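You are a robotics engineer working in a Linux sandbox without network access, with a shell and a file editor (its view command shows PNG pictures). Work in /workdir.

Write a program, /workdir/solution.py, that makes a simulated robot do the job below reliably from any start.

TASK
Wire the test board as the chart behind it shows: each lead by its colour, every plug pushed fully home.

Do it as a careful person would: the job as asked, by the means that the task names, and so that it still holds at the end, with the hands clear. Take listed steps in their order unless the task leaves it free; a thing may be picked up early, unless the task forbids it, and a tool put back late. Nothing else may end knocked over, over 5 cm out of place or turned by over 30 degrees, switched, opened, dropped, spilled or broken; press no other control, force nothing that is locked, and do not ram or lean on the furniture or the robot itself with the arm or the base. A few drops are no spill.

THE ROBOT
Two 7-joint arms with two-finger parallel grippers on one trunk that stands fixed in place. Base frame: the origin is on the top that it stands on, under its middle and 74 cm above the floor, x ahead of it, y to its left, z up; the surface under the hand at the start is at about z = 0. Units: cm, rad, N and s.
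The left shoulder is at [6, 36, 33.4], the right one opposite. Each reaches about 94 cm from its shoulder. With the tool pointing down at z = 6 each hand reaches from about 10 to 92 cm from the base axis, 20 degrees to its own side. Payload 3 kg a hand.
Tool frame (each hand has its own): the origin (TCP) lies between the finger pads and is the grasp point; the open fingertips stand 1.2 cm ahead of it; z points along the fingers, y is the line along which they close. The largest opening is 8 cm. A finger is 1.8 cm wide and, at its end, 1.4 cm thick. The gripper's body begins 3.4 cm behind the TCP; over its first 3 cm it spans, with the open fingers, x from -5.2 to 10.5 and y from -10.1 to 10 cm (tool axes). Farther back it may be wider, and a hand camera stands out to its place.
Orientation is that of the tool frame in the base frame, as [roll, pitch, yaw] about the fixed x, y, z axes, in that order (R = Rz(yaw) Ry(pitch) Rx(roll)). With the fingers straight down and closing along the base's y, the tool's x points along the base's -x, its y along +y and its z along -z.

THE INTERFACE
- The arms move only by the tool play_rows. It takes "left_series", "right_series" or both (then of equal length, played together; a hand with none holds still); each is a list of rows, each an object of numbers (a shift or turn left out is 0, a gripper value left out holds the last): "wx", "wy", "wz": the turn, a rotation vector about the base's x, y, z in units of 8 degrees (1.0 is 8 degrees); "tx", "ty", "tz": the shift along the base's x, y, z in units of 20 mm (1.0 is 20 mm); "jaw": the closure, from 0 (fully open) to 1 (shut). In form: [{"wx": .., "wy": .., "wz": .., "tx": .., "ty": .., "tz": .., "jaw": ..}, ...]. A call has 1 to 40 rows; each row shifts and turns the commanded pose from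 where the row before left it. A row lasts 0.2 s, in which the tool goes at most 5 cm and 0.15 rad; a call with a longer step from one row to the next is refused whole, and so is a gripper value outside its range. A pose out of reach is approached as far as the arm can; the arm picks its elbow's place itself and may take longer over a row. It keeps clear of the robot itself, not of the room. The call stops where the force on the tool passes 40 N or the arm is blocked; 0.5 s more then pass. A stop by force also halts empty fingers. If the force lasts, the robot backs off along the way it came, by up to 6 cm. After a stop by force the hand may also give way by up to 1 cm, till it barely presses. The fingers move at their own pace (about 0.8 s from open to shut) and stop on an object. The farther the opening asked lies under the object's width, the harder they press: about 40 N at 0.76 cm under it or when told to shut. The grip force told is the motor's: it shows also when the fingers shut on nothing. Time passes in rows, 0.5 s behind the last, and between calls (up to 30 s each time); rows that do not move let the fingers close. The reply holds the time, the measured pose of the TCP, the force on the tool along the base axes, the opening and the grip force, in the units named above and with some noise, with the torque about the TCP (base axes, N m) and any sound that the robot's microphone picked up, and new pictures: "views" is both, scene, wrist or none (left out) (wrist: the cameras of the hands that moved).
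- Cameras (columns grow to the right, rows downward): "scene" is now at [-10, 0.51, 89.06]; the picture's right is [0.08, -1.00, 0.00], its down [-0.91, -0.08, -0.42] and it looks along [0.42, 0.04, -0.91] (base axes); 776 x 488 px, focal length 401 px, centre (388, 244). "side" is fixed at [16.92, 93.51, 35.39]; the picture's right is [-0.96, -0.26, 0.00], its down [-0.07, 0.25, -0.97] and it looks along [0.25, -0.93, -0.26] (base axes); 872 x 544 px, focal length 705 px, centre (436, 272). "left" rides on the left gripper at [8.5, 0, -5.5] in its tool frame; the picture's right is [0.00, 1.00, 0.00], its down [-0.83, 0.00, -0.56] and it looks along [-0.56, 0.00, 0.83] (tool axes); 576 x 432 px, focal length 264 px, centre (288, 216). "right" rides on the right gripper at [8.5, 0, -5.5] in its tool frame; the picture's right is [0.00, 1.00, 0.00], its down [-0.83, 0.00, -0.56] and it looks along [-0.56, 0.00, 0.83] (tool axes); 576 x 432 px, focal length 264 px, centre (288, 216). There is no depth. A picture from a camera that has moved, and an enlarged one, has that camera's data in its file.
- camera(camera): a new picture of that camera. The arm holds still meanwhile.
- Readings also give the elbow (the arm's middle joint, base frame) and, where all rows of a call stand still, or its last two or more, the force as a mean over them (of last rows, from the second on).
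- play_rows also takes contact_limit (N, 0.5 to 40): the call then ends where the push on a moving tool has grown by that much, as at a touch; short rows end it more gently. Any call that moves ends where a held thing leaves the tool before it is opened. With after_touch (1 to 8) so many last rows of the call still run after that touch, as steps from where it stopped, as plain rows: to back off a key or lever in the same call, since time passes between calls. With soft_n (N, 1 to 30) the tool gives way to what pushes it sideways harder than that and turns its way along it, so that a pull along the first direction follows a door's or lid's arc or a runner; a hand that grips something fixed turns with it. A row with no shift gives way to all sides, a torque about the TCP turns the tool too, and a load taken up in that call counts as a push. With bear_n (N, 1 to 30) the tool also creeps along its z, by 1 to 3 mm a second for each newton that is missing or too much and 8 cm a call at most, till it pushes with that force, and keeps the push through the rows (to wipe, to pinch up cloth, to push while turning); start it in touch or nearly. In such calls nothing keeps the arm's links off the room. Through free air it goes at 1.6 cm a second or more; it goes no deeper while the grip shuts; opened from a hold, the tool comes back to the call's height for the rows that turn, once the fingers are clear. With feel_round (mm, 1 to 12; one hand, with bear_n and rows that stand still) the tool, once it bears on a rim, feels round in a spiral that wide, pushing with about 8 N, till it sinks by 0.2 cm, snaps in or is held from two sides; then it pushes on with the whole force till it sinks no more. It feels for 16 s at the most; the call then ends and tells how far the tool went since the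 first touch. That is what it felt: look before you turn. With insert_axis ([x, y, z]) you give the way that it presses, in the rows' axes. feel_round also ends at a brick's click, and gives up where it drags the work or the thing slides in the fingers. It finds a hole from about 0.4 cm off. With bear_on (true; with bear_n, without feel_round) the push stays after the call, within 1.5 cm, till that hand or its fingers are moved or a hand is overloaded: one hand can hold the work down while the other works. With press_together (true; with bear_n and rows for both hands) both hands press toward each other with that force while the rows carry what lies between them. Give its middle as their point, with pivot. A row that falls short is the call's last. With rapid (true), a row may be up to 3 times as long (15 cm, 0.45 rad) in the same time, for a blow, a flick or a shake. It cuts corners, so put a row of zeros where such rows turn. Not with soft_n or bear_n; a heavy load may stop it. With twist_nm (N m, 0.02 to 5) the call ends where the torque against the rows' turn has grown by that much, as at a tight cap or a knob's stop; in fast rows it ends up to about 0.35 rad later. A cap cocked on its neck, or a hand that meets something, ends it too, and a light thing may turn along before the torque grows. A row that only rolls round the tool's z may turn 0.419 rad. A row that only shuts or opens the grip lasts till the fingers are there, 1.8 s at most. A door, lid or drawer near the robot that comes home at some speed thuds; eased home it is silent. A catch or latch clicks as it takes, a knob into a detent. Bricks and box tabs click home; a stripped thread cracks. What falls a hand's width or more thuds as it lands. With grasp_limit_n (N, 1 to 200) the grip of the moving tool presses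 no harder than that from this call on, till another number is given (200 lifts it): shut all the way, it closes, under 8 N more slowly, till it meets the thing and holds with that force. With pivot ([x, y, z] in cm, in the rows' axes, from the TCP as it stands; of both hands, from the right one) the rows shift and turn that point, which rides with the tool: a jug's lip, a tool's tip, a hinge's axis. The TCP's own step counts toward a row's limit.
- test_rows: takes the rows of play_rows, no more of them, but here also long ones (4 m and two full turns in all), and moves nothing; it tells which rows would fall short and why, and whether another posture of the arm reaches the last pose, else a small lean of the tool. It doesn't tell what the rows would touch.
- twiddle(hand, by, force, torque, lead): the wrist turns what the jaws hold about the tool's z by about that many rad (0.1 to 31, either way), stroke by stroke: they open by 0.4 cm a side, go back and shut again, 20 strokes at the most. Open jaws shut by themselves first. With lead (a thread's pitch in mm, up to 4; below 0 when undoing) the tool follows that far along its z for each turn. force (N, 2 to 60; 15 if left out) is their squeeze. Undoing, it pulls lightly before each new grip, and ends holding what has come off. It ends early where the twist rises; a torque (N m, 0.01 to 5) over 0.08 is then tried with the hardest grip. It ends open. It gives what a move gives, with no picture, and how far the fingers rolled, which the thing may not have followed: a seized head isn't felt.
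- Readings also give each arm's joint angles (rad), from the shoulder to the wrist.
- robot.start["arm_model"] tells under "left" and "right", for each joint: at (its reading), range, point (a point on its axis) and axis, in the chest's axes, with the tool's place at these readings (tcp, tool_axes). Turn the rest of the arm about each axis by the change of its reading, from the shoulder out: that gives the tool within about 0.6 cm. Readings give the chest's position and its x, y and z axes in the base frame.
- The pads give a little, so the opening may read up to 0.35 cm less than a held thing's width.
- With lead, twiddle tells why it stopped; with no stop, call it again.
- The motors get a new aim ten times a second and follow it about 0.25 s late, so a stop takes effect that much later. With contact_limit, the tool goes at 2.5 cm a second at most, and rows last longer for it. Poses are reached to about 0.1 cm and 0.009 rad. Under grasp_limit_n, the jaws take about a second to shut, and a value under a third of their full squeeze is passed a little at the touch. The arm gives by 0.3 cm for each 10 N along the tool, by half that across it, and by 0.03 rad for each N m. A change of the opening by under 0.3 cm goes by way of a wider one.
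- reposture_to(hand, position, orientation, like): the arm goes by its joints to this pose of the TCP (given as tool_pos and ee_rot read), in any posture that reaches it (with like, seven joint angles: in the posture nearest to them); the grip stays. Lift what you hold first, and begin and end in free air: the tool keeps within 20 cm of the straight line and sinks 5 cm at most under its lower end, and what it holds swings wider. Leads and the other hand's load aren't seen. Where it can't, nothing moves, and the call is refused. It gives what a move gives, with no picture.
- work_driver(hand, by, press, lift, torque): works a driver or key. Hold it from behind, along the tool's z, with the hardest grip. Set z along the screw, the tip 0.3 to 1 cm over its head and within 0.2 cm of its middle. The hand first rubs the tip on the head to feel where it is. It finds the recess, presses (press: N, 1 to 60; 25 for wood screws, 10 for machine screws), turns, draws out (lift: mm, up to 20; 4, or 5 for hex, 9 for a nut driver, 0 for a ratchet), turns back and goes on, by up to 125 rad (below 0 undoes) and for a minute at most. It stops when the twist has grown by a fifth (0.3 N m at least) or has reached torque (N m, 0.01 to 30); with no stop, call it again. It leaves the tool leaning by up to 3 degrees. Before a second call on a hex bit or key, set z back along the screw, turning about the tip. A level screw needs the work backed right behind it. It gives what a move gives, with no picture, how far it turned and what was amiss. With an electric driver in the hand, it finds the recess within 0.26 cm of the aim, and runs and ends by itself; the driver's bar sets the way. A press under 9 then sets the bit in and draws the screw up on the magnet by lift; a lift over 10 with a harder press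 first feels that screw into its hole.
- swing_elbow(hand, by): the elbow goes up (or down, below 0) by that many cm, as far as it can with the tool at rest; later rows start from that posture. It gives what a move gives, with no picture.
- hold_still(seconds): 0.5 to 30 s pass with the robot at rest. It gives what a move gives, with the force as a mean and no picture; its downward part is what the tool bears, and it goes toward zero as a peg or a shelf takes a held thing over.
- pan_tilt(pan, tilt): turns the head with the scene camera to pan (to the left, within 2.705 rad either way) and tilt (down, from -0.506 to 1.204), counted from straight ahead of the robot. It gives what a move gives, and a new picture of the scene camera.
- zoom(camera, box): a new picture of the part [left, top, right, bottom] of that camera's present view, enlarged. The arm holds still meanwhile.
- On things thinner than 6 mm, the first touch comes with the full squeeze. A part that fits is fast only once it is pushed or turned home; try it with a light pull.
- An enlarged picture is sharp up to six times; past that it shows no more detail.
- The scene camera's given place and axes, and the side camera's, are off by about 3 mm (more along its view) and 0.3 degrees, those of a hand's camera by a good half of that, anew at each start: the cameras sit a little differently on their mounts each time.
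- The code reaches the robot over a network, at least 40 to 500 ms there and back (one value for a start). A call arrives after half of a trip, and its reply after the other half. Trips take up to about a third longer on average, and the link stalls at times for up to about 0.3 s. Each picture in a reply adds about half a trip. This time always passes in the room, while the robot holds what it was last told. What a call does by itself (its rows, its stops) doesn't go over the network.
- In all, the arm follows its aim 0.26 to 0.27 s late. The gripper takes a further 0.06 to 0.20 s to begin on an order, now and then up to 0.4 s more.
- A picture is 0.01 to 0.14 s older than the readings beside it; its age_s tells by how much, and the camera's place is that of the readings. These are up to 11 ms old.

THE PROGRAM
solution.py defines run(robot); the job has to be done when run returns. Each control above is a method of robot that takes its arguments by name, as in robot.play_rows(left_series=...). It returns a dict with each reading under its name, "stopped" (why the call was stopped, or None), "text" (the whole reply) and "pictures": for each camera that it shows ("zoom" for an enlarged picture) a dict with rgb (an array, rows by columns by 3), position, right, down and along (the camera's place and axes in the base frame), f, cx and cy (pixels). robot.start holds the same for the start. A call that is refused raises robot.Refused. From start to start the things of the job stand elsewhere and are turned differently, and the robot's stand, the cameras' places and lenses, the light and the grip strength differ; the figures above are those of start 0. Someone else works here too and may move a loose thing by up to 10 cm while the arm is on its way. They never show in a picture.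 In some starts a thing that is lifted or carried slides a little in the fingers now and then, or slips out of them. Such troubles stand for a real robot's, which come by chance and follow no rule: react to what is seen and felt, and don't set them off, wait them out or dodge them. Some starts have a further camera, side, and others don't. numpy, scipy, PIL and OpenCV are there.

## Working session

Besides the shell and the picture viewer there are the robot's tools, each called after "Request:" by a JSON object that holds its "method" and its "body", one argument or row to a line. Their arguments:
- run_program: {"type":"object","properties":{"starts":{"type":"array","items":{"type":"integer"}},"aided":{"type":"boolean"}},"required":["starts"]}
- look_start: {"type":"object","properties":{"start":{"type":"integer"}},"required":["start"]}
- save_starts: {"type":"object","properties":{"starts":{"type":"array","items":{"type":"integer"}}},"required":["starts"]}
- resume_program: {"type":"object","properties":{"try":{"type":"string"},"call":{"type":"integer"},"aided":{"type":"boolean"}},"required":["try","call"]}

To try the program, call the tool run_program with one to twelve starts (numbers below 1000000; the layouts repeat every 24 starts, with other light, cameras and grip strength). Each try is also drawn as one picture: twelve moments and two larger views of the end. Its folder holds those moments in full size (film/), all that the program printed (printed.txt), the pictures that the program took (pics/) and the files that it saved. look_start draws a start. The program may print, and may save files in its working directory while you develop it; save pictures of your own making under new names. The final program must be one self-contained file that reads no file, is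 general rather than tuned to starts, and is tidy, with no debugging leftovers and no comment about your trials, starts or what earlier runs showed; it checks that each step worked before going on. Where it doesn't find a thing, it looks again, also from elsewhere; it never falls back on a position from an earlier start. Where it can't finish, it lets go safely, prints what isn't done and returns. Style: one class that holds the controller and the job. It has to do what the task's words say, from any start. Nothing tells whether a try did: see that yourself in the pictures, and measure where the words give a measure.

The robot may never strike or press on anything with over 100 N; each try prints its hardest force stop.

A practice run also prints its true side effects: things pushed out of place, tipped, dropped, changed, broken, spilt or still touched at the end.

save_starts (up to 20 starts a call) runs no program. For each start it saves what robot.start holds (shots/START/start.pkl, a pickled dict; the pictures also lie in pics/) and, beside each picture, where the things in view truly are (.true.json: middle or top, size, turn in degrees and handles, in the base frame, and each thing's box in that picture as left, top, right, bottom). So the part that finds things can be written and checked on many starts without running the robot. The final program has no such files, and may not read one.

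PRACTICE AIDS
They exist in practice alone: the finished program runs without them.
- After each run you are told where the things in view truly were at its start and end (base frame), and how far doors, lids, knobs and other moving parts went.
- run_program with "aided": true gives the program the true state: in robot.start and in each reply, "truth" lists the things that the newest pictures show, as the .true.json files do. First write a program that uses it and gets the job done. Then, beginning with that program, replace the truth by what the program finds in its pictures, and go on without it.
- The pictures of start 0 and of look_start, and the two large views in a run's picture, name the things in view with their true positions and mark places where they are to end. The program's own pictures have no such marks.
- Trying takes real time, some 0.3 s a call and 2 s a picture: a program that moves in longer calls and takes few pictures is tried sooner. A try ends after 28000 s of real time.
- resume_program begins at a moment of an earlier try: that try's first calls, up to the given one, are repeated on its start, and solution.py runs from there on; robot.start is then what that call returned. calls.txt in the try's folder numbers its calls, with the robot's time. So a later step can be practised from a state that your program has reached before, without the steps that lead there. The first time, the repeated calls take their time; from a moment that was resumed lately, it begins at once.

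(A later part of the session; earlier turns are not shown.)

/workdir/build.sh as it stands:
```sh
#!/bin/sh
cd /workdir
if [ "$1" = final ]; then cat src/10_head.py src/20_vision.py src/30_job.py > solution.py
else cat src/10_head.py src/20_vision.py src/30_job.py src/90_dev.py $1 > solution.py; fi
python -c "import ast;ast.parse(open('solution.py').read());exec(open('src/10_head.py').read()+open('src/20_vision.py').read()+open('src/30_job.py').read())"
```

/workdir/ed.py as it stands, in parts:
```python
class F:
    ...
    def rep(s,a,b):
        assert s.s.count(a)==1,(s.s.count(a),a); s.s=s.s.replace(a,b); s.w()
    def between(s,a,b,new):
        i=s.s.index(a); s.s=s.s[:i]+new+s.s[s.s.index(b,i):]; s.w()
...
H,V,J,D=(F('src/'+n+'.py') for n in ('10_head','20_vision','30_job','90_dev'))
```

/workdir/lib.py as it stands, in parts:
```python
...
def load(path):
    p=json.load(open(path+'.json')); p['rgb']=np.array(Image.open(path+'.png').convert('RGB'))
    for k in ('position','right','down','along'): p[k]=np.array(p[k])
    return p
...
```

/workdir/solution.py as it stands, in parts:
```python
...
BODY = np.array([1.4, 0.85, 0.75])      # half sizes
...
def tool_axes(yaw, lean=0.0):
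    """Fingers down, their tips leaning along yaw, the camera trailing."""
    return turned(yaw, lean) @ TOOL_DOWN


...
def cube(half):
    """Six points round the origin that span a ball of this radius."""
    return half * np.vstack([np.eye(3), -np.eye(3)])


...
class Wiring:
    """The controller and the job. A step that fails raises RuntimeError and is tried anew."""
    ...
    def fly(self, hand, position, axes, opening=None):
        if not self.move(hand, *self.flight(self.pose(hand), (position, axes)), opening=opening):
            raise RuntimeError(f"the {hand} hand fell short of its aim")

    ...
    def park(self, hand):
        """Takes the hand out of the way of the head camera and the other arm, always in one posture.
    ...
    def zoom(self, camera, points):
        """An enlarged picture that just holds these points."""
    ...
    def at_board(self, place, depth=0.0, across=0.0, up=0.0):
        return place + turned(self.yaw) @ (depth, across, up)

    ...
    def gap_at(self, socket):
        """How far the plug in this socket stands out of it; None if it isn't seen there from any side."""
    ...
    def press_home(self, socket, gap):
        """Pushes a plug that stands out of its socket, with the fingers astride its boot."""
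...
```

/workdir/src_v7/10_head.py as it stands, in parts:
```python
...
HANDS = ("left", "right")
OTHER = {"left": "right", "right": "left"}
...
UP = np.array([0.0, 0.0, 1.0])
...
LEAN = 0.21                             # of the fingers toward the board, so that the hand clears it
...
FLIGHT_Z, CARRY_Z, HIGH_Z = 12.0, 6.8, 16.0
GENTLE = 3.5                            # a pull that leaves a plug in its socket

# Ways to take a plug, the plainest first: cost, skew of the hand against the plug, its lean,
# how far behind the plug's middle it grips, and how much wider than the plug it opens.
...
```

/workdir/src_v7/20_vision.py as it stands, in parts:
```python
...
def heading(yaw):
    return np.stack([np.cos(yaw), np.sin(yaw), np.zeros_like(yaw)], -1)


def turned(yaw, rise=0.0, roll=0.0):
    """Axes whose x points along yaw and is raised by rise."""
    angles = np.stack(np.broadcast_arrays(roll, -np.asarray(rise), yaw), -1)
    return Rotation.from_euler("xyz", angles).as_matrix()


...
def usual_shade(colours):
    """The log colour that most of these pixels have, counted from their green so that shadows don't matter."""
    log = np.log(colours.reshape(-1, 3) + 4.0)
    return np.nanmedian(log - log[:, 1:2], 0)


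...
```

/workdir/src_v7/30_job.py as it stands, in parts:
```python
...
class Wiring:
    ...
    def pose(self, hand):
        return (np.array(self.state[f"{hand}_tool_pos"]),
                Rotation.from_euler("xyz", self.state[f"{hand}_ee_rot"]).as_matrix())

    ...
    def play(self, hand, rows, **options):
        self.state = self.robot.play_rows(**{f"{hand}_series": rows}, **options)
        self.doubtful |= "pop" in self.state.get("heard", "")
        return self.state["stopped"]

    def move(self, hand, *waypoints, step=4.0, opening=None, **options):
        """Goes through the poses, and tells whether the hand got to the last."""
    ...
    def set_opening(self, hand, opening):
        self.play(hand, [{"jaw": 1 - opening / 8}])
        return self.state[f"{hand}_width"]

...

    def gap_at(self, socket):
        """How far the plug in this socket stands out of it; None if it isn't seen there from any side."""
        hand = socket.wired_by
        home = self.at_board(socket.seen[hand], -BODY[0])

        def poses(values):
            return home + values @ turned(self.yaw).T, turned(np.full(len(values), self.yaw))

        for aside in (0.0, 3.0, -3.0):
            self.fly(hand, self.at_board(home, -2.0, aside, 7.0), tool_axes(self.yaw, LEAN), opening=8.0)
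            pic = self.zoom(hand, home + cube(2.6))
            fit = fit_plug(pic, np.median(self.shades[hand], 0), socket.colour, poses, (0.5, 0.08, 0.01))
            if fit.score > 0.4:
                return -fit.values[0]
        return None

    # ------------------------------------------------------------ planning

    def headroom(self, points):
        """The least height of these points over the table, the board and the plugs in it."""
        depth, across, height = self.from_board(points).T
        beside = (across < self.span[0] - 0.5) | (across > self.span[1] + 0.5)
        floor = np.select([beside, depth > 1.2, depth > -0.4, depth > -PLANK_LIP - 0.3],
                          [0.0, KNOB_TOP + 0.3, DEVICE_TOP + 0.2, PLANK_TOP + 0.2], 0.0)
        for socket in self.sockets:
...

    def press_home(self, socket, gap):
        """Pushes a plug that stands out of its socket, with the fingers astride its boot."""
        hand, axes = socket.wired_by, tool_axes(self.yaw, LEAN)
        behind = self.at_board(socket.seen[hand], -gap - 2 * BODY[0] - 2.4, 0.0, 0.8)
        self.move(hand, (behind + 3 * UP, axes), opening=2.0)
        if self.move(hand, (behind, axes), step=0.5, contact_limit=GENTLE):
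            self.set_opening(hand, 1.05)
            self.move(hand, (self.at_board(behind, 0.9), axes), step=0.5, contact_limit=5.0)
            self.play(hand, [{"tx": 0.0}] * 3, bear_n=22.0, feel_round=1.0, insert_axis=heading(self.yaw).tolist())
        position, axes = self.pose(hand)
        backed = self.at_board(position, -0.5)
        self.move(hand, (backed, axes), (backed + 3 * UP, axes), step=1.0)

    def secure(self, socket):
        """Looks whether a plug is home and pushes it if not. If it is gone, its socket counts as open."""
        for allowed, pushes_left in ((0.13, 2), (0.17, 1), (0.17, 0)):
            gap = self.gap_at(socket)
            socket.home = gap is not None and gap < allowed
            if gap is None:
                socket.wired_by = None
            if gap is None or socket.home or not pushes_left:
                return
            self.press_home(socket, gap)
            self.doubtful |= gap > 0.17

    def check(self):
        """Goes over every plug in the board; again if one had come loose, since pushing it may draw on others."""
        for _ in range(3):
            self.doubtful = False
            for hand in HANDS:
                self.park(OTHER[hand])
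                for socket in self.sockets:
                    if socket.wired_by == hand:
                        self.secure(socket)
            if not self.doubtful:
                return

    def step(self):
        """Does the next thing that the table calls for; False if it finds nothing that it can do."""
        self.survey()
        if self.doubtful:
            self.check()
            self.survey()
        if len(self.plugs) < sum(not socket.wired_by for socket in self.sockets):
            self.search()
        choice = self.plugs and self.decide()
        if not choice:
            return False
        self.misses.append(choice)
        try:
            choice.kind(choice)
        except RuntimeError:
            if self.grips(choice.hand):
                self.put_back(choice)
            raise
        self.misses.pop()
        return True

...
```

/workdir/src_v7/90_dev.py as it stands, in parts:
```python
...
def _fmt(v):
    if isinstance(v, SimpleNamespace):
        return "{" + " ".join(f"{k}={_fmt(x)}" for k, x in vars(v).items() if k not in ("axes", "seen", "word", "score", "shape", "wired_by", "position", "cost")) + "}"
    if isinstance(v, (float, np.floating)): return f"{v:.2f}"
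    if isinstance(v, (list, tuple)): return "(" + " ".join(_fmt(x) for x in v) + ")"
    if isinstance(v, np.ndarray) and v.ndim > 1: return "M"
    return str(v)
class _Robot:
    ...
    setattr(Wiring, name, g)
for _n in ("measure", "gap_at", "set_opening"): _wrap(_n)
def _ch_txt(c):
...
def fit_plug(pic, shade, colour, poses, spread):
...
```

```bash
cd /workdir && cp solution.py final_v7.py && tail -3 runs/032_start149/calls.txt && ls runs/024_start101/state_* | tail -2 && cat > exp4.py <<'E'

def _tr(w):
    out = w.robot.camera(camera="scene")
    things = out["truth"].get("things", out["truth"]) if isinstance(out["truth"], dict) else out["truth"]
    print([(x["name"][0], x["centre"], x.get("yaw", x.get("turn")), x.get("tilt")) for x in things if x["name"].endswith("plug")])
    return things
def run(robot):
    w = Wiring.__new__(Wiring)
    import glob
    vars(w).update(_pk.load(open(sorted(glob.glob("/workdir/runs/024_start101/state_*"))[-1], "rb")))
    w.robot, w.state, w.plugs, w.sweeps = _Robot(robot), robot.start, [], {}
    print(_tr(w)[1])
    s = [s for s in w.sockets if s.colour == "white"][0]
    hand = s.wired_by
    print(hand, s.seen)
    g = w.gap_at(s); print("gap", g)
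    home = w.at_board(s.seen[hand], -BODY[0])
    w.fly(hand, w.at_board(home, 4.0, 0, 8.0), tool_axes(w.yaw, 0.0))
    w.zoom(hand, home + cube(4.0))
    g = w.gap_at(s)
    w.press_home(s, g)
    print("gap", w.gap_at(s))
    w.fly(hand, w.at_board(home, 4.0, 0, 8.0), tool_axes(w.yaw, 0.0))
    w.zoom(hand, home + cube(4.0))
    w.park(hand)
    _tr(w)
E
./build.sh exp4.py
```

```text
320 773.9 s play_rows
321 774.1 s zoom
322 780.6 s play_rows
runs/024_start101/state_247.pkl
runs/024_start101/state_273.pkl
```

Request:
{"method": "resume_program", "body": {
  "try": "032_start149",
  "call": 322,
  "aided": true
}}

```text
start 149: the program crashed; ended at 794 s after 15 calls; force stops 0; side effects: none; picture: runs/033_start149/film.png
truly, at the start (base frame, cm): green lead middle [19.9, 16.8, 0.3]; green plug middle [31.4, 19.7, 0.8], turned -102.0 degrees; green plug middle [29.2, 9.5, 0.8], turned -102.0 degrees; yellow lead middle [23.4, -11.1, 0.3]; yellow plug middle [35.0, -13.7, 0.8], turned -129.0 degrees; yellow plug middle [28.5, -21.9, 0.8], turned -129.0 degrees; blue lead middle [30.1, 39.7, 0.3]; blue plug middle [41.4, 43.1, 0.8], turned -99.0 degrees; blue plug middle [39.8, 32.8, 0.8], turned -99.0 degrees; white lead middle [23.4, 4.6, 0.3]; white plug middle [35.5, 3.8, 0.8], turned -122.0 degrees; white plug middle [30.0, -5.0, 0.8], turned -122.0 degrees; red lead middle [30.9, -30.1, 0.3]; red plug middle [42.1, -26.6, 0.8], turned -99.0 degrees; red plug middle [40.5, -36.8, 0.8], turned -99.0 degrees; wiring chart middle [61.9, -1.4, 13.3], turned -88.0 degrees
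truly, at the end (base frame, cm): green lead middle [33.7, 19.8, 1.9]; green plug middle [43.7, 28.0, 4.0], turned -90.0 degrees; green plug middle [43.7, 11.6, 4.0], turned -90.0 degrees; yellow lead middle [33.8, -0.4, 1.9]; yellow plug middle [43.7, 8.4, 4.0], turned -93.0 degrees; yellow plug middle [43.7, -9.5, 4.0], turned -90.0 degrees; blue lead middle [33.4, 12.5, 2.0]; blue plug middle [43.7, 19.5, 4.0], turned -91.0 degrees; blue plug middle [43.7, 5.1, 4.0], turned -92.0 degrees; white lead middle [34.0, -8.8, 1.9]; white plug middle [43.6, 1.5, 4.0], turned -85.0 degrees; white plug middle [43.7, -18.0, 4.1], turned -90.0 degrees; red lead middle [34.9, -13.8, 2.7]; red plug middle [43.5, -1.5, 4.0], turned -92.0 degrees; red plug middle [43.5, -26.4, 4.1], turned -92.0 degrees; wiring chart middle [61.9, -1.4, 13.3], turned -88.0 degrees
[('g', [43.7, 28.0, 4.0], -90.0, 90), ('g', [43.7, 11.6, 4.0], -90.0, 89), ('y', [43.7, 8.4, 4.0], -93.0, 90), ('y', [43.7, -9.5, 4.0], -90.0, 89), ('b', [43.7, 19.5, 4.0], -91.0, 89), ('b', [43.7, 5.1, 4.0], -92.0, 91), ('w', [43.6, 1.5, 4.0], -85.0, 90), ('w', [43.7, -18.0, 4.1], -90.0, 88), ('r', [43.5, -1.5, 4.0], -92.0, 90), ('r', [43.5, -26.4, 4.1], -92.0, 88)]
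{'name': 'green plug', 'centre': [43.7, 28.0, 4.0], 'size': [1.7, 1.5, 5.1], 'yaw': -90.0, 'tilt': 90, 'foot_top_z': [3.2, 4.8]}
left {'right': array([44.94,  1.82,  3.9 ]), 'left': array([44.91,  1.77,  4.15])}
gap None
Traceback (most recent call last):
  File "solution.py", line 1557, in run
    w.press_home(s, g)
    ~~~~~~~~~~~~^^^^^^
  File "solution.py", line 1470, in g
    out = f(self, *a, **k)
  File "solution.py", line 1334, in press_home
    behind = self.at_board(socket.seen[hand], -gap - 2 * BODY[0] - 2.4, 0.0, 0.8)
                                              ^^^^
TypeError: bad operand type for unary -: 'NoneType'
```

```bash
cd /workdir && cat runs/033_start149/log.txt | head -20; ls runs/033_start149/pics; python - <<'E'
import cv2,glob,numpy as np
f=sorted(glob.glob('/workdir/runs/033_start149/pics/*zoom*.png'))
ims=[cv2.resize(cv2.imread(x),(576,432)) for x in f[:4]]
while len(ims)<4: ims.append(np.zeros_like(ims[0]))
cv2.imwrite('/workdir/v/a.png',np.vstack([np.hstack(ims[:2]),np.hstack(ims[2:4])]))
E
```

```text
[3]    fit [-0.25 -0.42 -0.  ] 0.20 err [-0.19 -0.15  0.15] tilt 90 rise -0.0
[5]    fit [-0.35 -0.23  0.  ] 0.14 err [-0.29  0.04  0.15] tilt 90 rise -0.0
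[7]    fit [-0.28 -0.19 -0.  ] 0.16 err [-0.21  0.08  0.15] tilt 90 rise -0.0
[7] gap_at None
[11]    fit [-0.3  -0.27 -0.  ] 0.12 err [-0.24  0.    0.15] tilt 90 rise -0.0
[13]    fit [-0.3  -0.22 -0.  ] 0.15 err [-0.24  0.05  0.15] tilt 90 rise -0.0
[15]    fit [-0.35 -0.18  0.  ] 0.15 err [-0.29  0.09  0.15] tilt 90 rise -0.0
[15] gap_at None
[15] > press_home ({colour=white across=-0.13 home=False} None)
368_scene.json
368_scene.png
370_zoom.json
370_zoom.png
372_zoom.json
372_zoom.png
374_zoom.json
374_zoom.png
376_zoom.json
376_zoom.png
378_zoom.json
378_zoom.png
380_zoom.json
380_zoom.png
382_zoom.json
382_zoom.png
```

View /workdir/v/a.png

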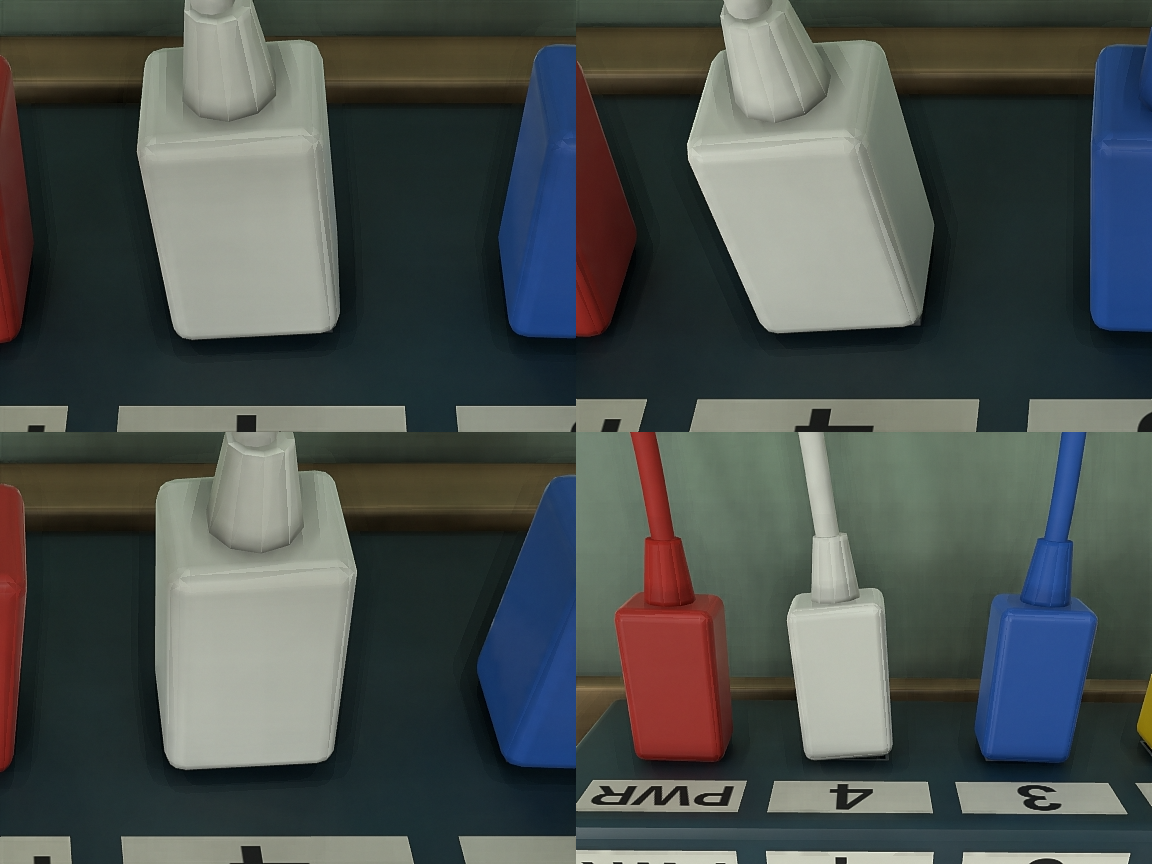

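```bash
cd /workdir && cat > exp4.py <<'E'

def _tr(w):
    out = w.robot.camera(camera="scene")
    things = out["truth"].get("things", out["truth"]) if isinstance(out["truth"], dict) else out["truth"]
    print(" ".join(f"{x['name'][0]}{x['centre']}{x['yaw']+90:+.0f}/{x['tilt']-90:+.0f}" for x in things if x["name"].endswith("plug")))
    return things
def run(robot):
    w = Wiring.__new__(Wiring)
    import glob
    vars(w).update(_pk.load(open(sorted(glob.glob("/workdir/runs/024_start101/state_*"))[-1], "rb")))
    w.robot, w.state, w.plugs, w.sweeps = _Robot(robot), robot.start, [], {}
    _tr(w)
    w.state = w.robot.hold_still(seconds=30)
    _tr(w)
    s = [s for s in w.sockets if s.colour == "white"][0]
    hand = s.wired_by
    home = w.at_board(s.seen[hand], -BODY[0])
    w.fly(hand, np.array([30., 0, 12]), tool_axes(w.yaw, LEAN), opening=8.0)
    w.shades[hand] = [usual_shade(w.zoom(hand, np.array([27., 0, 0]) + cube(3.5))["rgb"][::4, ::4])]
    g = w.gap_at(s); print("gap", g)
    w.press_home(s, g or 0.1)
    print("gap", w.gap_at(s))
    w.fly(hand, w.at_board(home, 4.0, 0, 8.0), tool_axes(w.yaw, 0.0))
    w.zoom(hand, home + cube(4.0))
    w.park(hand)
    _tr(w)
    w.state = w.robot.hold_still(seconds=30)
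    _tr(w)
E
./build.sh exp4.py
```

```text
(no output)
```

Request:
{"method": "resume_program", "body": {
  "try": "032_start149",
  "call": 322,
  "aided": true
}}

```text
start 149: the program ran to its end; ended at 887 s after 22 calls; force stops 0; side effects: none; picture: runs/034_start149/film.png
truly, at the start (base frame, cm): green lead middle [19.9, 16.8, 0.3]; green plug middle [31.4, 19.7, 0.8], turned -102.0 degrees; green plug middle [29.2, 9.5, 0.8], turned -102.0 degrees; yellow lead middle [23.4, -11.1, 0.3]; yellow plug middle [35.0, -13.7, 0.8], turned -129.0 degrees; yellow plug middle [28.5, -21.9, 0.8], turned -129.0 degrees; blue lead middle [30.1, 39.7, 0.3]; blue plug middle [41.4, 43.1, 0.8], turned -99.0 degrees; blue plug middle [39.8, 32.8, 0.8], turned -99.0 degrees; white lead middle [23.4, 4.6, 0.3]; white plug middle [35.5, 3.8, 0.8], turned -122.0 degrees; white plug middle [30.0, -5.0, 0.8], turned -122.0 degrees; red lead middle [30.9, -30.1, 0.3]; red plug middle [42.1, -26.6, 0.8], turned -99.0 degrees; red plug middle [40.5, -36.8, 0.8], turned -99.0 degrees; wiring chart middle [61.9, -1.4, 13.3], turned -88.0 degrees
truly, at the end (base frame, cm): green lead middle [33.7, 19.8, 1.9]; green plug middle [43.7, 28.0, 4.0], turned -90.0 degrees; green plug middle [43.7, 11.6, 4.0], turned -90.0 degrees; yellow lead middle [33.8, -0.4, 1.9]; yellow plug middle [43.7, 8.4, 4.0], turned -93.0 degrees; yellow plug middle [43.7, -9.5, 4.0], turned -90.0 degrees; blue lead middle [33.4, 12.5, 2.0]; blue plug middle [43.7, 19.5, 4.0], turned -91.0 degrees; blue plug middle [43.7, 5.1, 4.0], turned -92.0 degrees; white lead middle [34.1, -8.2, 1.9]; white plug middle [43.7, 1.8, 4.0], turned -92.0 degrees; white plug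 middle [43.7, -18.0, 4.0], turned -91.0 degrees; red lead middle [34.9, -13.8, 2.6]; red plug middle [43.5, -1.6, 4.0], turned -91.0 degrees; red plug middle [43.5, -26.4, 4.1], turned -92.0 degrees
g[43.7, 28.0, 4.0]+0/+0 g[43.7, 11.6, 4.0]+0/-1 y[43.7, 8.4, 4.0]-3/+0 y[43.7, -9.5, 4.0]+0/-1 b[43.7, 19.5, 4.0]-1/-1 b[43.7, 5.1, 4.0]-2/+1 w[43.6, 1.5, 4.0]+5/+0 w[43.7, -18.0, 4.1]+0/-2 r[43.5, -1.5, 4.0]-2/+0 r[43.5, -26.4, 4.1]-2/-2
g[43.7, 28.0, 4.0]+0/+0 g[43.7, 11.6, 4.0]+0/-1 y[43.7, 8.4, 4.0]-3/+0 y[43.7, -9.5, 4.0]+0/-1 b[43.7, 19.5, 4.0]-1/-1 b[43.7, 5.1, 4.0]-2/+1 w[43.6, 1.5, 4.0]+5/+0 w[43.7, -18.0, 4.1]+0/-2 r[43.5, -1.5, 4.0]-2/+0 r[43.5, -26.4, 4.1]-2/-2
gap 0.2697723979296989
gap 0.1622979513291815
g[43.7, 28.0, 4.0]+0/+0 g[43.7, 11.6, 4.0]+0/-1 y[43.7, 8.4, 4.0]-3/+0 y[43.7, -9.5, 4.0]+0/-1 b[43.7, 19.5, 4.0]-1/-1 b[43.7, 5.1, 4.0]-2/+1 w[43.7, 1.8, 4.0]-2/-1 w[43.7, -18.0, 4.0]-1/-1 r[43.5, -1.6, 4.0]-1/+0 r[43.5, -26.4, 4.1]-2/-2
g[43.7, 28.0, 4.0]+0/+0 g[43.7, 11.6, 4.0]+0/-1 y[43.7, 8.4, 4.0]-3/+0 y[43.7, -9.5, 4.0]+0/-1 b[43.7, 19.5, 4.0]-1/-1 b[43.7, 5.1, 4.0]-2/+1 w[43.7, 1.8, 4.0]-2/-1 w[43.7, -18.0, 4.0]-1/-1 r[43.5, -1.6, 4.0]-1/+0 r[43.5, -26.4, 4.1]-2/-2
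```

```bash
cd /workdir && cat runs/034_start149/log.txt | head -20; cat runs/034_start149/joints.txt | cut -c1-140
```

```text
[7]    fit [-0.27 -0.36  0.  ] 0.60 err [-0.21 -0.09  0.15] tilt 90 rise -0.0
[7] gap_at 0.27
[7] > press_home ({colour=white across=-0.13 home=False} 0.27)
[10] set_opening 1.05
[15]    fit [-0.16 -0.11 -0.  ] 0.90 err [-0.2  -0.14  0.15] tilt 89 rise -0.0
[15] gap_at 0.16
[19]     reposture_to left [39.94, 62.03, 42.01] [-0.1, -0.5, 0.5] 7.98   
4 l [30.34, -0.29, 12.05] [-0.942, -0.206, 2.005, 2.679, -0.007, 0.276, 1.084] [-1.1, -0.1, -0.2] 7.96
6 l [41.25, 1.92, 11.11] [-1.478, -0.326, 2.344, 2.52, 0.267, 0.267, 0.651] [0.1, 0.3, 0.0] 7.96
8 l [39.56, 1.81, 8.03] [-1.541, -0.391, 2.466, 2.538, 0.367, 0.183, 0.623] [0.0, 0.8, -0.2] 2.0
9 l [39.35, 1.7, 4.82] [-1.669, -0.471, 2.621, 2.51, 0.452, 0.112, 0.567] [-0.2, -0.5, 0.3] 2.0
10 l [39.34, 1.69, 4.82] [-1.669, -0.471, 2.621, 2.51, 0.452, 0.112, 0.567] [-0.7, 0.1, -0.3] 1.05
11 l [40.34, 1.8, 4.9] [-1.702, -0.475, 2.63, 2.491, 0.45, 0.124, 0.541] [-0.1, -0.5, -0.3] 1.05
12 l [41.11, 1.89, 4.82] [-1.724, -0.485, 2.646, 2.47, 0.541, 0.131, 0.44] [-7.3, -3.3, -1.0] 1.07
13 l [40.87, 2.11, 7.85] [-1.55, -0.422, 2.459, 2.505, 0.459, 0.206, 0.518] [0.0, -0.7, -0.4] 1.03
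14 l [41.46, 1.7, 11.31] [-1.401, -0.36, 2.281, 2.503, 0.37, 0.29, 0.581] [-0.8, 0.1, -0.4] 7.98
16 l [47.82, 1.84, 12.15] [-1.73, -0.421, 2.436, 2.244, 0.48, 0.616, 0.347] [0.0, 0.6, 1.2] 7.98
18 l [39.74, 61.73, 41.94] [-2.278, 1.152, 2.173, 2.199, -0.873, 1.751, 0.122] [0.6, 0.3, 0.6] 7.98
```

```bash
cd /workdir && cat showf.py | head -40; cat runs/032_start149/pics/$(ls runs/032_start149/pics | grep zoom.json | tail -1); python - <<'E'
import pickle
f=pickle.load(open('/workdir/runs/031_start137/fits.pkl','rb'))
print(f[-1])
E
ls runs/031_start137/pics | tail -4; tail -3 runs/031_start137/calls.txt
```

```text
# python showf.py run:call ... (fit pictures with match view)
from showfit import *
ims=[]
for a in sys.argv[1:]:
    run,c=a.split(':'); run='runs/'+run
    f=[f for f in pickle.load(open(run+'/fits.pkl','rb')) if f['call']==int(c)][0]; p=load(zooms(run)[int(c)]); im=p['rgb'].copy()
    boxdraw(im,p,f['centre'],f['axes'],(255,0,255)); cv2.putText(im,f"{a[4:]} {f['score']:.2f}",(5,25),0,.8,(255,255,0),2)
    ims+=[im,np.dstack([plug_view(p,f['shade'],f['colour'],f['centre0'])[...,0]*255]*3).astype(np.uint8)]
sv(cv2.resize(grid(ims,6),None,fx=.5,fy=.5,interpolation=cv2.INTER_AREA),'a')
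{"position": [32.49, 12.03, 14.74], "right": [0.0132, 0.9999, -0.002], "down": [0.692, -0.0077, 0.722], "along": [0.7219, -0.0109, -0.6919], "f": 1585.5, "cx": 298.2, "cy": 183.6, "age_s": 0.054}{'call': 372, 'centre0': array([ 43.46172175, -11.57209687,   4.09493483]), 'axes0': array([[ 0.99997507,  0.00706066,  0.        ],
       [-0.00706066,  0.99997507, -0.        ],
       [-0.        ,  0.        ,  1.        ]]), 'centre': array([ 43.53332725, -11.60209496,   4.09542265]), 'axes': array([[ 0.99997507,  0.00706066,  0.        ],
       [-0.00706066,  0.99997507, -0.        ],
       [-0.        ,  0.        ,  1.        ]]), 'score': 0.8905714373164699, 'n': 3, 'kind': 'gap_at', 'colour': 'red', 'shade': array([-0.05753774,  0.        , -0.20026828])}
416_zoom.json
416_zoom.png
418_zoom.json
418_zoom.png
371 868.8 s play_rows
372 869.0 s zoom
373 874.5 s play_rows
```

```bash
cd /workdir && cat showfit.py | head -30; cat > skew.py <<'E'
from showfit import *
import glob,json
T={144:[0,0,-1,0,2,0,0,0,0,0],145:[0,0,-1,0,1,2,2,0,0,0],146:[0,0,0,4,0,5,1,0,0,0],147:[0,0,-2,0,3,-2,0,0,0,0],148:[0,0,-2,0,1,-3,0,0,0,0],149:[0,0,-1,-3,0,5,0,-1,0,0],150:[0,0,-1,0,2,-3,0,0,0,0],151:[2,0,-3,0,-2,-2,0,0,0,0]}
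T[144]=[0,0,0,-1,0,2,0,0,0,0]
YS=np.array([23,14.5,6.6,3.3,0,-3.3,-6.6,-14.5,-23,-31.5]); CS='green blue green yellow blue white red yellow white red'.split()
errs=[]
for s in T:
    run=f'runs/032_start{s}'; y0={1:10,7:-5}.get(s%24,5)
    fs=sorted(glob.glob(run+'/pics/*zoom.png'),key=lambda f:int(f.split('/')[-1].split('_')[0]))
    pics=[load(f) for f in fs]
    # table pictures: hand camera looking at lying plugs
    def hit(p): return p['position']+p['along']*0
    line=''
    for p in pics[-10:]:
        ax=tool_axes(0.0,LEAN); tcp=p['position']-ax@(8.5,0,-5.5); home=tcp+(2,0,-7)
        k=np.argmin(abs(YS+y0-home[1])); home=np.array([43.6,YS[k]+y0,4.0])
        best=None
        sh=[usual_shade(q['rgb'][::4,::4]) for q in pics if 12<q['position'][2]<20 and abs(q['position'][2]-p['position'][2])>0.5 and q['position'][0]<31]
        for shade in sh[::max(1,len(sh)//4)] if CS[k]=='white' else sh[:1]:
            def poses(v):
                a=turned(v[:,2]); return home+(1.4,0,0)+v[:,:2]@np.eye(3)[:2]-1.4*a[:,:,0]+v[:,3:]*UP,a
            f=fit_plug(p,shade,CS[k],poses,(0.4,0.2,0.04,0.1))
            if not best or f.score>best.score: best=f
        line+=f" {CS[k][0]}{T[s][k]:+d}:{np.degrees(best.values[2]):+.1f}({best.score:.1f})"; errs.append(np.degrees(best.values[2])-T[s][k])
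    print(s,line)
print(np.mean(errs),np.std(errs))
E
./build.sh final; python skew.py
```

```text
from lib import *
exec(open('src/10_head.py').read()+open('src/20_vision.py').read())
def boxdraw(im,p,c,a,col):
    h=BODY-BEVEL*0.3
    C=np.array([(x,y,z) for x in(-1,1) for y in(-1,1) for z in(-1,1)])
    uv=project(p,c+(C*h)@a.T)
    for i in range(8):
        for j in range(i):
            if np.abs(C[i]-C[j]).sum()==2: cv2.line(im,tuple((uv[i]*8).astype(int)),tuple((uv[j]*8).astype(int)),col,1,cv2.LINE_AA,3)
def zooms(run):
    calls=[int(l.split()[0]) for l in open(run+'/calls.txt') if l.split()[-1]=='zoom']
    fs=sorted((f[:-4] for f in glob.glob(run+'/pics/*_zoom.png')),key=lambda f:int(f.split('/')[-1].split('_')[0]))
    assert len(calls)==len(fs),(len(calls),len(fs))
    return dict(zip(calls,fs))
def getfits(run,kind=None):
    F=pickle.load(open(run+'/fits.pkl','rb'))
    Z=zooms(run)
    F=[f for f in F if not kind or f['kind']==kind]
    for f in F:
        f['pic']=load(Z[f['call']]); f['run']=run
    return [f for f in F if not kind or f['kind']==kind]
if __name__=='__main__':
    ims=[]
    for f in getfits(sys.argv[1],sys.argv[2]):
        if len(sys.argv)>3 and str(f['call']) not in sys.argv[3:]: continue
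        p=f['pic'];im=p['rgb'].copy()
        boxdraw(im,p,f['centre'],f['axes'],(255,0,255))
        cv2.putText(im,f"{f['call']} {f['score']:.2f}",(5,20),0,.7,(255,255,0),2)
        m=np.dstack([plug_view(p,f['shade'],f['colour'],f['centre0'])[...,0]*255]*3).astype(np.uint8)
        ims+=[im,m]Traceback (most recent call last):
  File "/workdir/skew.py", line 10, in <module>
    pics=[load(f) for f in fs]
          ~~~~^^^
  File "/workdir/lib.py", line 14, in load
    p=json.load(open(path+'.json')); p['rgb']=np.array(Image.open(path+'.png').convert('RGB'))
                ~~~~^^^^^^^^^^^^^^
FileNotFoundError: [Errno 2] No such file or directory: 'runs/032_start144/pics/005_zoom.png.json'
```

```bash
cd /workdir && sed -i 's/pics=\[load(f) for f in fs\]/pics=[load(f[:-4]) for f in fs]/' skew.py && python skew.py
```

```text
144  g+0:-0.8(0.9) w+2:+1.2(0.9) r+0:+0.4(0.9) w+0:+0.4(0.9) r+0:+0.2(0.9) g+0:+0.8(0.9) b+0:+0.1(0.9) y-1:-0.5(0.9) b+0:+0.3(0.9) y+0:+0.3(0.9)
145  y+0:+0.1(0.9) w+2:+1.3(0.9) r+2:+2.0(0.9) y+0:-0.7(0.9) w+0:-0.6(0.9) r+0:-0.2(0.9) g+0:-0.2(0.9) b+0:+0.6(0.9) g-1:-0.7(0.9) b+1:+0.5(0.9)
146  y+4:+3.3(0.9) r+1:+0.2(0.9) y+0:-0.1(0.9) w+0:-0.4(0.9) r+0:-0.0(0.9) g+0:-0.2(0.9) b+0:-0.2(0.9) g+0:-0.2(0.9) b+0:-0.4(0.9) w+5:+3.6(0.9)
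147  y+0:-0.3(0.9) w-2:-1.3(0.9) r+0:-0.1(0.9) y+0:-0.5(0.9) w+0:-0.7(0.9) r+0:-0.3(0.9) g+0:-0.0(0.9) b+0:+0.2(0.9) g-2:-1.7(0.9) b+3:+3.1(0.9)
148  y+0:-0.3(0.9) w-3:-2.5(0.9) r+0:-0.2(0.9) y+0:-0.4(0.9) w+0:-0.5(0.9) r+0:-0.3(0.9) g+0:-0.9(0.9) b+0:+0.6(0.9) g-2:-2.5(0.9) b+1:+1.5(0.9)
149  y-3:-3.1(0.9) b+0:-0.2(0.8) w+5:+4.4(0.9) r+0:+0.1(0.9) y-1:-0.7(0.9) w+0:-0.3(0.9) r+0:-0.0(0.9) g+0:+0.4(0.9) b+0:-0.1(0.9) g-1:-1.2(0.9)
150  y+0:+0.4(0.9) w-3:-3.0(0.9) r+0:+0.2(0.9) y+0:-0.1(0.9) r+0:-0.4(0.9) g+0:+0.3(0.9) b+0:+0.1(0.9) g-1:-1.5(0.9) b+2:+2.8(0.9) w+0:+0.2(0.9)
151  g-3:-2.7(0.9) y+0:-0.0(0.9) w-2:-2.3(0.9) y+0:-0.3(0.9) w+0:-0.3(0.9) r+0:-0.1(0.9) g+2:+0.8(0.9) b+0:+0.6(0.9) b-2:-1.6(0.9) r+0:-0.2(0.9)
-0.10028068113916602 0.4492284590184196
```

```bash
cd /workdir && cat ed.py && cat > /tmp/e.py <<'E'
from ed import *
H.rep('''GENTLE = 3.5                            # a pull that leaves a plug in its socket
''','''GENTLE = 3.5                            # a pull that leaves a plug in its socket
ASKEW = 0.045                           # a plug turned by more than this doesn't lie flat on its socket
''')
J.between('    def gap_at(self, socket):','    # ------------------------------------------------------------ planning','''    def seat_of(self, socket):
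        """How far the plug in this socket stands out and askew; None if it isn't seen there from any side."""
        hand, mouth = socket.wired_by, socket.seen[socket.wired_by]
        home = self.at_board(mouth, -BODY[0])

        def poses(values):
            axes = turned(self.yaw + values[:, 2])
            return mouth + values[:, :2] @ turned(self.yaw).T[:2] - BODY[0] * axes[:, :, 0], axes

        for aside in (0.0, 3.0, -3.0):
            self.fly(hand, self.at_board(home, -2.0, aside, 7.0), tool_axes(self.yaw, LEAN), opening=8.0)
            pic = self.zoom(hand, home + cube(2.6))
            fit = fit_plug(pic, np.median(self.shades[hand], 0), socket.colour, poses, (0.5, 0.08, 0.04))
            if fit.score > 0.4:
                return SimpleNamespace(gap=-fit.values[0], skew=fit.values[2])
        return None

''')
J.between('    def press_home(self, socket, gap):','    def step(self):','''    def press_home(self, socket, gap):
        """Pushes a plug with the fingers astride its boot: straight if it is only askew, else feeling its way."""
        hand, axes = socket.wired_by, tool_axes(self.yaw, LEAN)
        behind = self.at_board(socket.seen[hand], -gap - 2 * BODY[0] - 2.0, 0.0, 0.8)
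        self.move(hand, (behind + 3 * UP, axes), opening=2.0)
        if self.move(hand, (behind, axes), step=0.5, contact_limit=GENTLE):
            self.set_opening(hand, 1.05)
            self.move(hand, (self.at_board(behind, 0.5), axes), step=0.5, contact_limit=5.0)
            if socket.home:
                self.move(hand, (self.at_board(behind, 1.6), axes), step=0.06, contact_limit=12.0)
            else:
                self.play(hand, [{"tx": 0.0}] * 3, bear_n=22.0, feel_round=1.0, insert_axis=heading(self.yaw).tolist())
        position, axes = self.pose(hand)
        backed = self.at_board(position, -0.5)
        self.move(hand, (backed, axes), (backed + 3 * UP, axes), step=1.0)

    def secure(self, socket):
        """Looks whether a plug is home and square, and pushes it if not. If it is gone, its socket counts as open."""
        for allowed, pushes_left in ((0.13, 2), (0.17, 1), (0.17, 0)):
            seat = self.seat_of(socket)
            if not seat:
                socket.wired_by, socket.home = None, False
                return
            socket.home = seat.gap < allowed
            if (socket.home and abs(seat.skew) < ASKEW) or not pushes_left:
                return
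            self.press_home(socket, seat.gap)
            self.doubtful = True

    def check(self):
        """Goes over every plug in the board; again after a push, since that may disturb others."""
        for _ in range(3):
            self.doubtful = False
            for hand in HANDS:
                self.park(OTHER[hand])
                for socket in self.sockets:
                    if socket.wired_by == hand:
                        self.secure(socket)
            if not self.doubtful:
                return

''')
D.rep('("measure", "gap_at", "set_opening")','("measure", "seat_of", "set_opening")')
D.rep('''if isinstance(v, (float, np.floating)): return f"{v:.2f}"''','''if isinstance(v, (float, np.floating)): return f"{v:.3f}" if abs(v) < 0.2 else f"{v:.2f}"''')
E
PYTHONPATH=. python /tmp/e.py && ./build.sh && diff -r src src_v7 | head -120
```

```text
class F:
    def __init__(s,p): s.p=p; s.s=open(p).read()
    def rep(s,a,b):
        assert s.s.count(a)==1,(s.s.count(a),a); s.s=s.s.replace(a,b); s.w()
    def between(s,a,b,new):
        i=s.s.index(a); s.s=s.s[:i]+new+s.s[s.s.index(b,i):]; s.w()
    def w(s): open(s.p,'w').write(s.s)
H,V,J,D=(F('src/'+n+'.py') for n in ('10_head','20_vision','30_job','90_dev'))
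diff -r src/10_head.py src_v7/10_head.py
54d53
< ASKEW = 0.045                           # a plug turned by more than this doesn't lie flat on its socket
diff -r src/30_job.py src_v7/30_job.py
339,342c339,342
<     def seat_of(self, socket):
<         """How far the plug in this socket stands out and askew; None if it isn't seen there from any side."""
<         hand, mouth = socket.wired_by, socket.seen[socket.wired_by]
<         home = self.at_board(mouth, -BODY[0])
---
>     def gap_at(self, socket):
>         """How far the plug in this socket stands out of it; None if it isn't seen there from any side."""
>         hand = socket.wired_by
>         home = self.at_board(socket.seen[hand], -BODY[0])
345,346c345
<             axes = turned(self.yaw + values[:, 2])
<             return mouth + values[:, :2] @ turned(self.yaw).T[:2] - BODY[0] * axes[:, :, 0], axes
---
>             return home + values @ turned(self.yaw).T, turned(np.full(len(values), self.yaw))
351c350
<             fit = fit_plug(pic, np.median(self.shades[hand], 0), socket.colour, poses, (0.5, 0.08, 0.04))
---
>             fit = fit_plug(pic, np.median(self.shades[hand], 0), socket.colour, poses, (0.5, 0.08, 0.01))
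353c352
<                 return SimpleNamespace(gap=-fit.values[0], skew=fit.values[2])
---
>                 return -fit.values[0]
798c797
<         """Pushes a plug with the fingers astride its boot: straight if it is only askew, else feeling its way."""
---
>         """Pushes a plug that stands out of its socket, with the fingers astride its boot."""
800c799
<         behind = self.at_board(socket.seen[hand], -gap - 2 * BODY[0] - 2.0, 0.0, 0.8)
---
>         behind = self.at_board(socket.seen[hand], -gap - 2 * BODY[0] - 2.4, 0.0, 0.8)
804,808c803,804
<             self.move(hand, (self.at_board(behind, 0.5), axes), step=0.5, contact_limit=5.0)
<             if socket.home:
<                 self.move(hand, (self.at_board(behind, 1.6), axes), step=0.06, contact_limit=12.0)
<             else:
<                 self.play(hand, [{"tx": 0.0}] * 3, bear_n=22.0, feel_round=1.0, insert_axis=heading(self.yaw).tolist())
---
>             self.move(hand, (self.at_board(behind, 0.9), axes), step=0.5, contact_limit=5.0)
>             self.play(hand, [{"tx": 0.0}] * 3, bear_n=22.0, feel_round=1.0, insert_axis=heading(self.yaw).tolist())
814c810
<         """Looks whether a plug is home and square, and pushes it if not. If it is gone, its socket counts as open."""
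---
>         """Looks whether a plug is home and pushes it if not. If it is gone, its socket counts as open."""
816,821c812,816
<             seat = self.seat_of(socket)
<             if not seat:
<                 socket.wired_by, socket.home = None, False
<                 return
<             socket.home = seat.gap < allowed
<             if (socket.home and abs(seat.skew) < ASKEW) or not pushes_left:
---
>             gap = self.gap_at(socket)
>             socket.home = gap is not None and gap < allowed
>             if gap is None:
>                 socket.wired_by = None
>             if gap is None or socket.home or not pushes_left:
823,824c818,819
<             self.press_home(socket, seat.gap)
<             self.doubtful = True
---
>             self.press_home(socket, gap)
>             self.doubtful |= gap > 0.17
827c822
<         """Goes over every plug in the board; again after a push, since that may disturb others."""
---
>         """Goes over every plug in the board; again if one had come loose, since pushing it may draw on others."""
diff -r src/90_dev.py src_v7/90_dev.py
12c12
<     if isinstance(v, (float, np.floating)): return f"{v:.3f}" if abs(v) < 0.2 else f"{v:.2f}"
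---
>     if isinstance(v, (float, np.floating)): return f"{v:.2f}"
49c49
< for _n in ("measure", "seat_of", "set_opening"): _wrap(_n)
---
> for _n in ("measure", "gap_at", "set_opening"): _wrap(_n)
```

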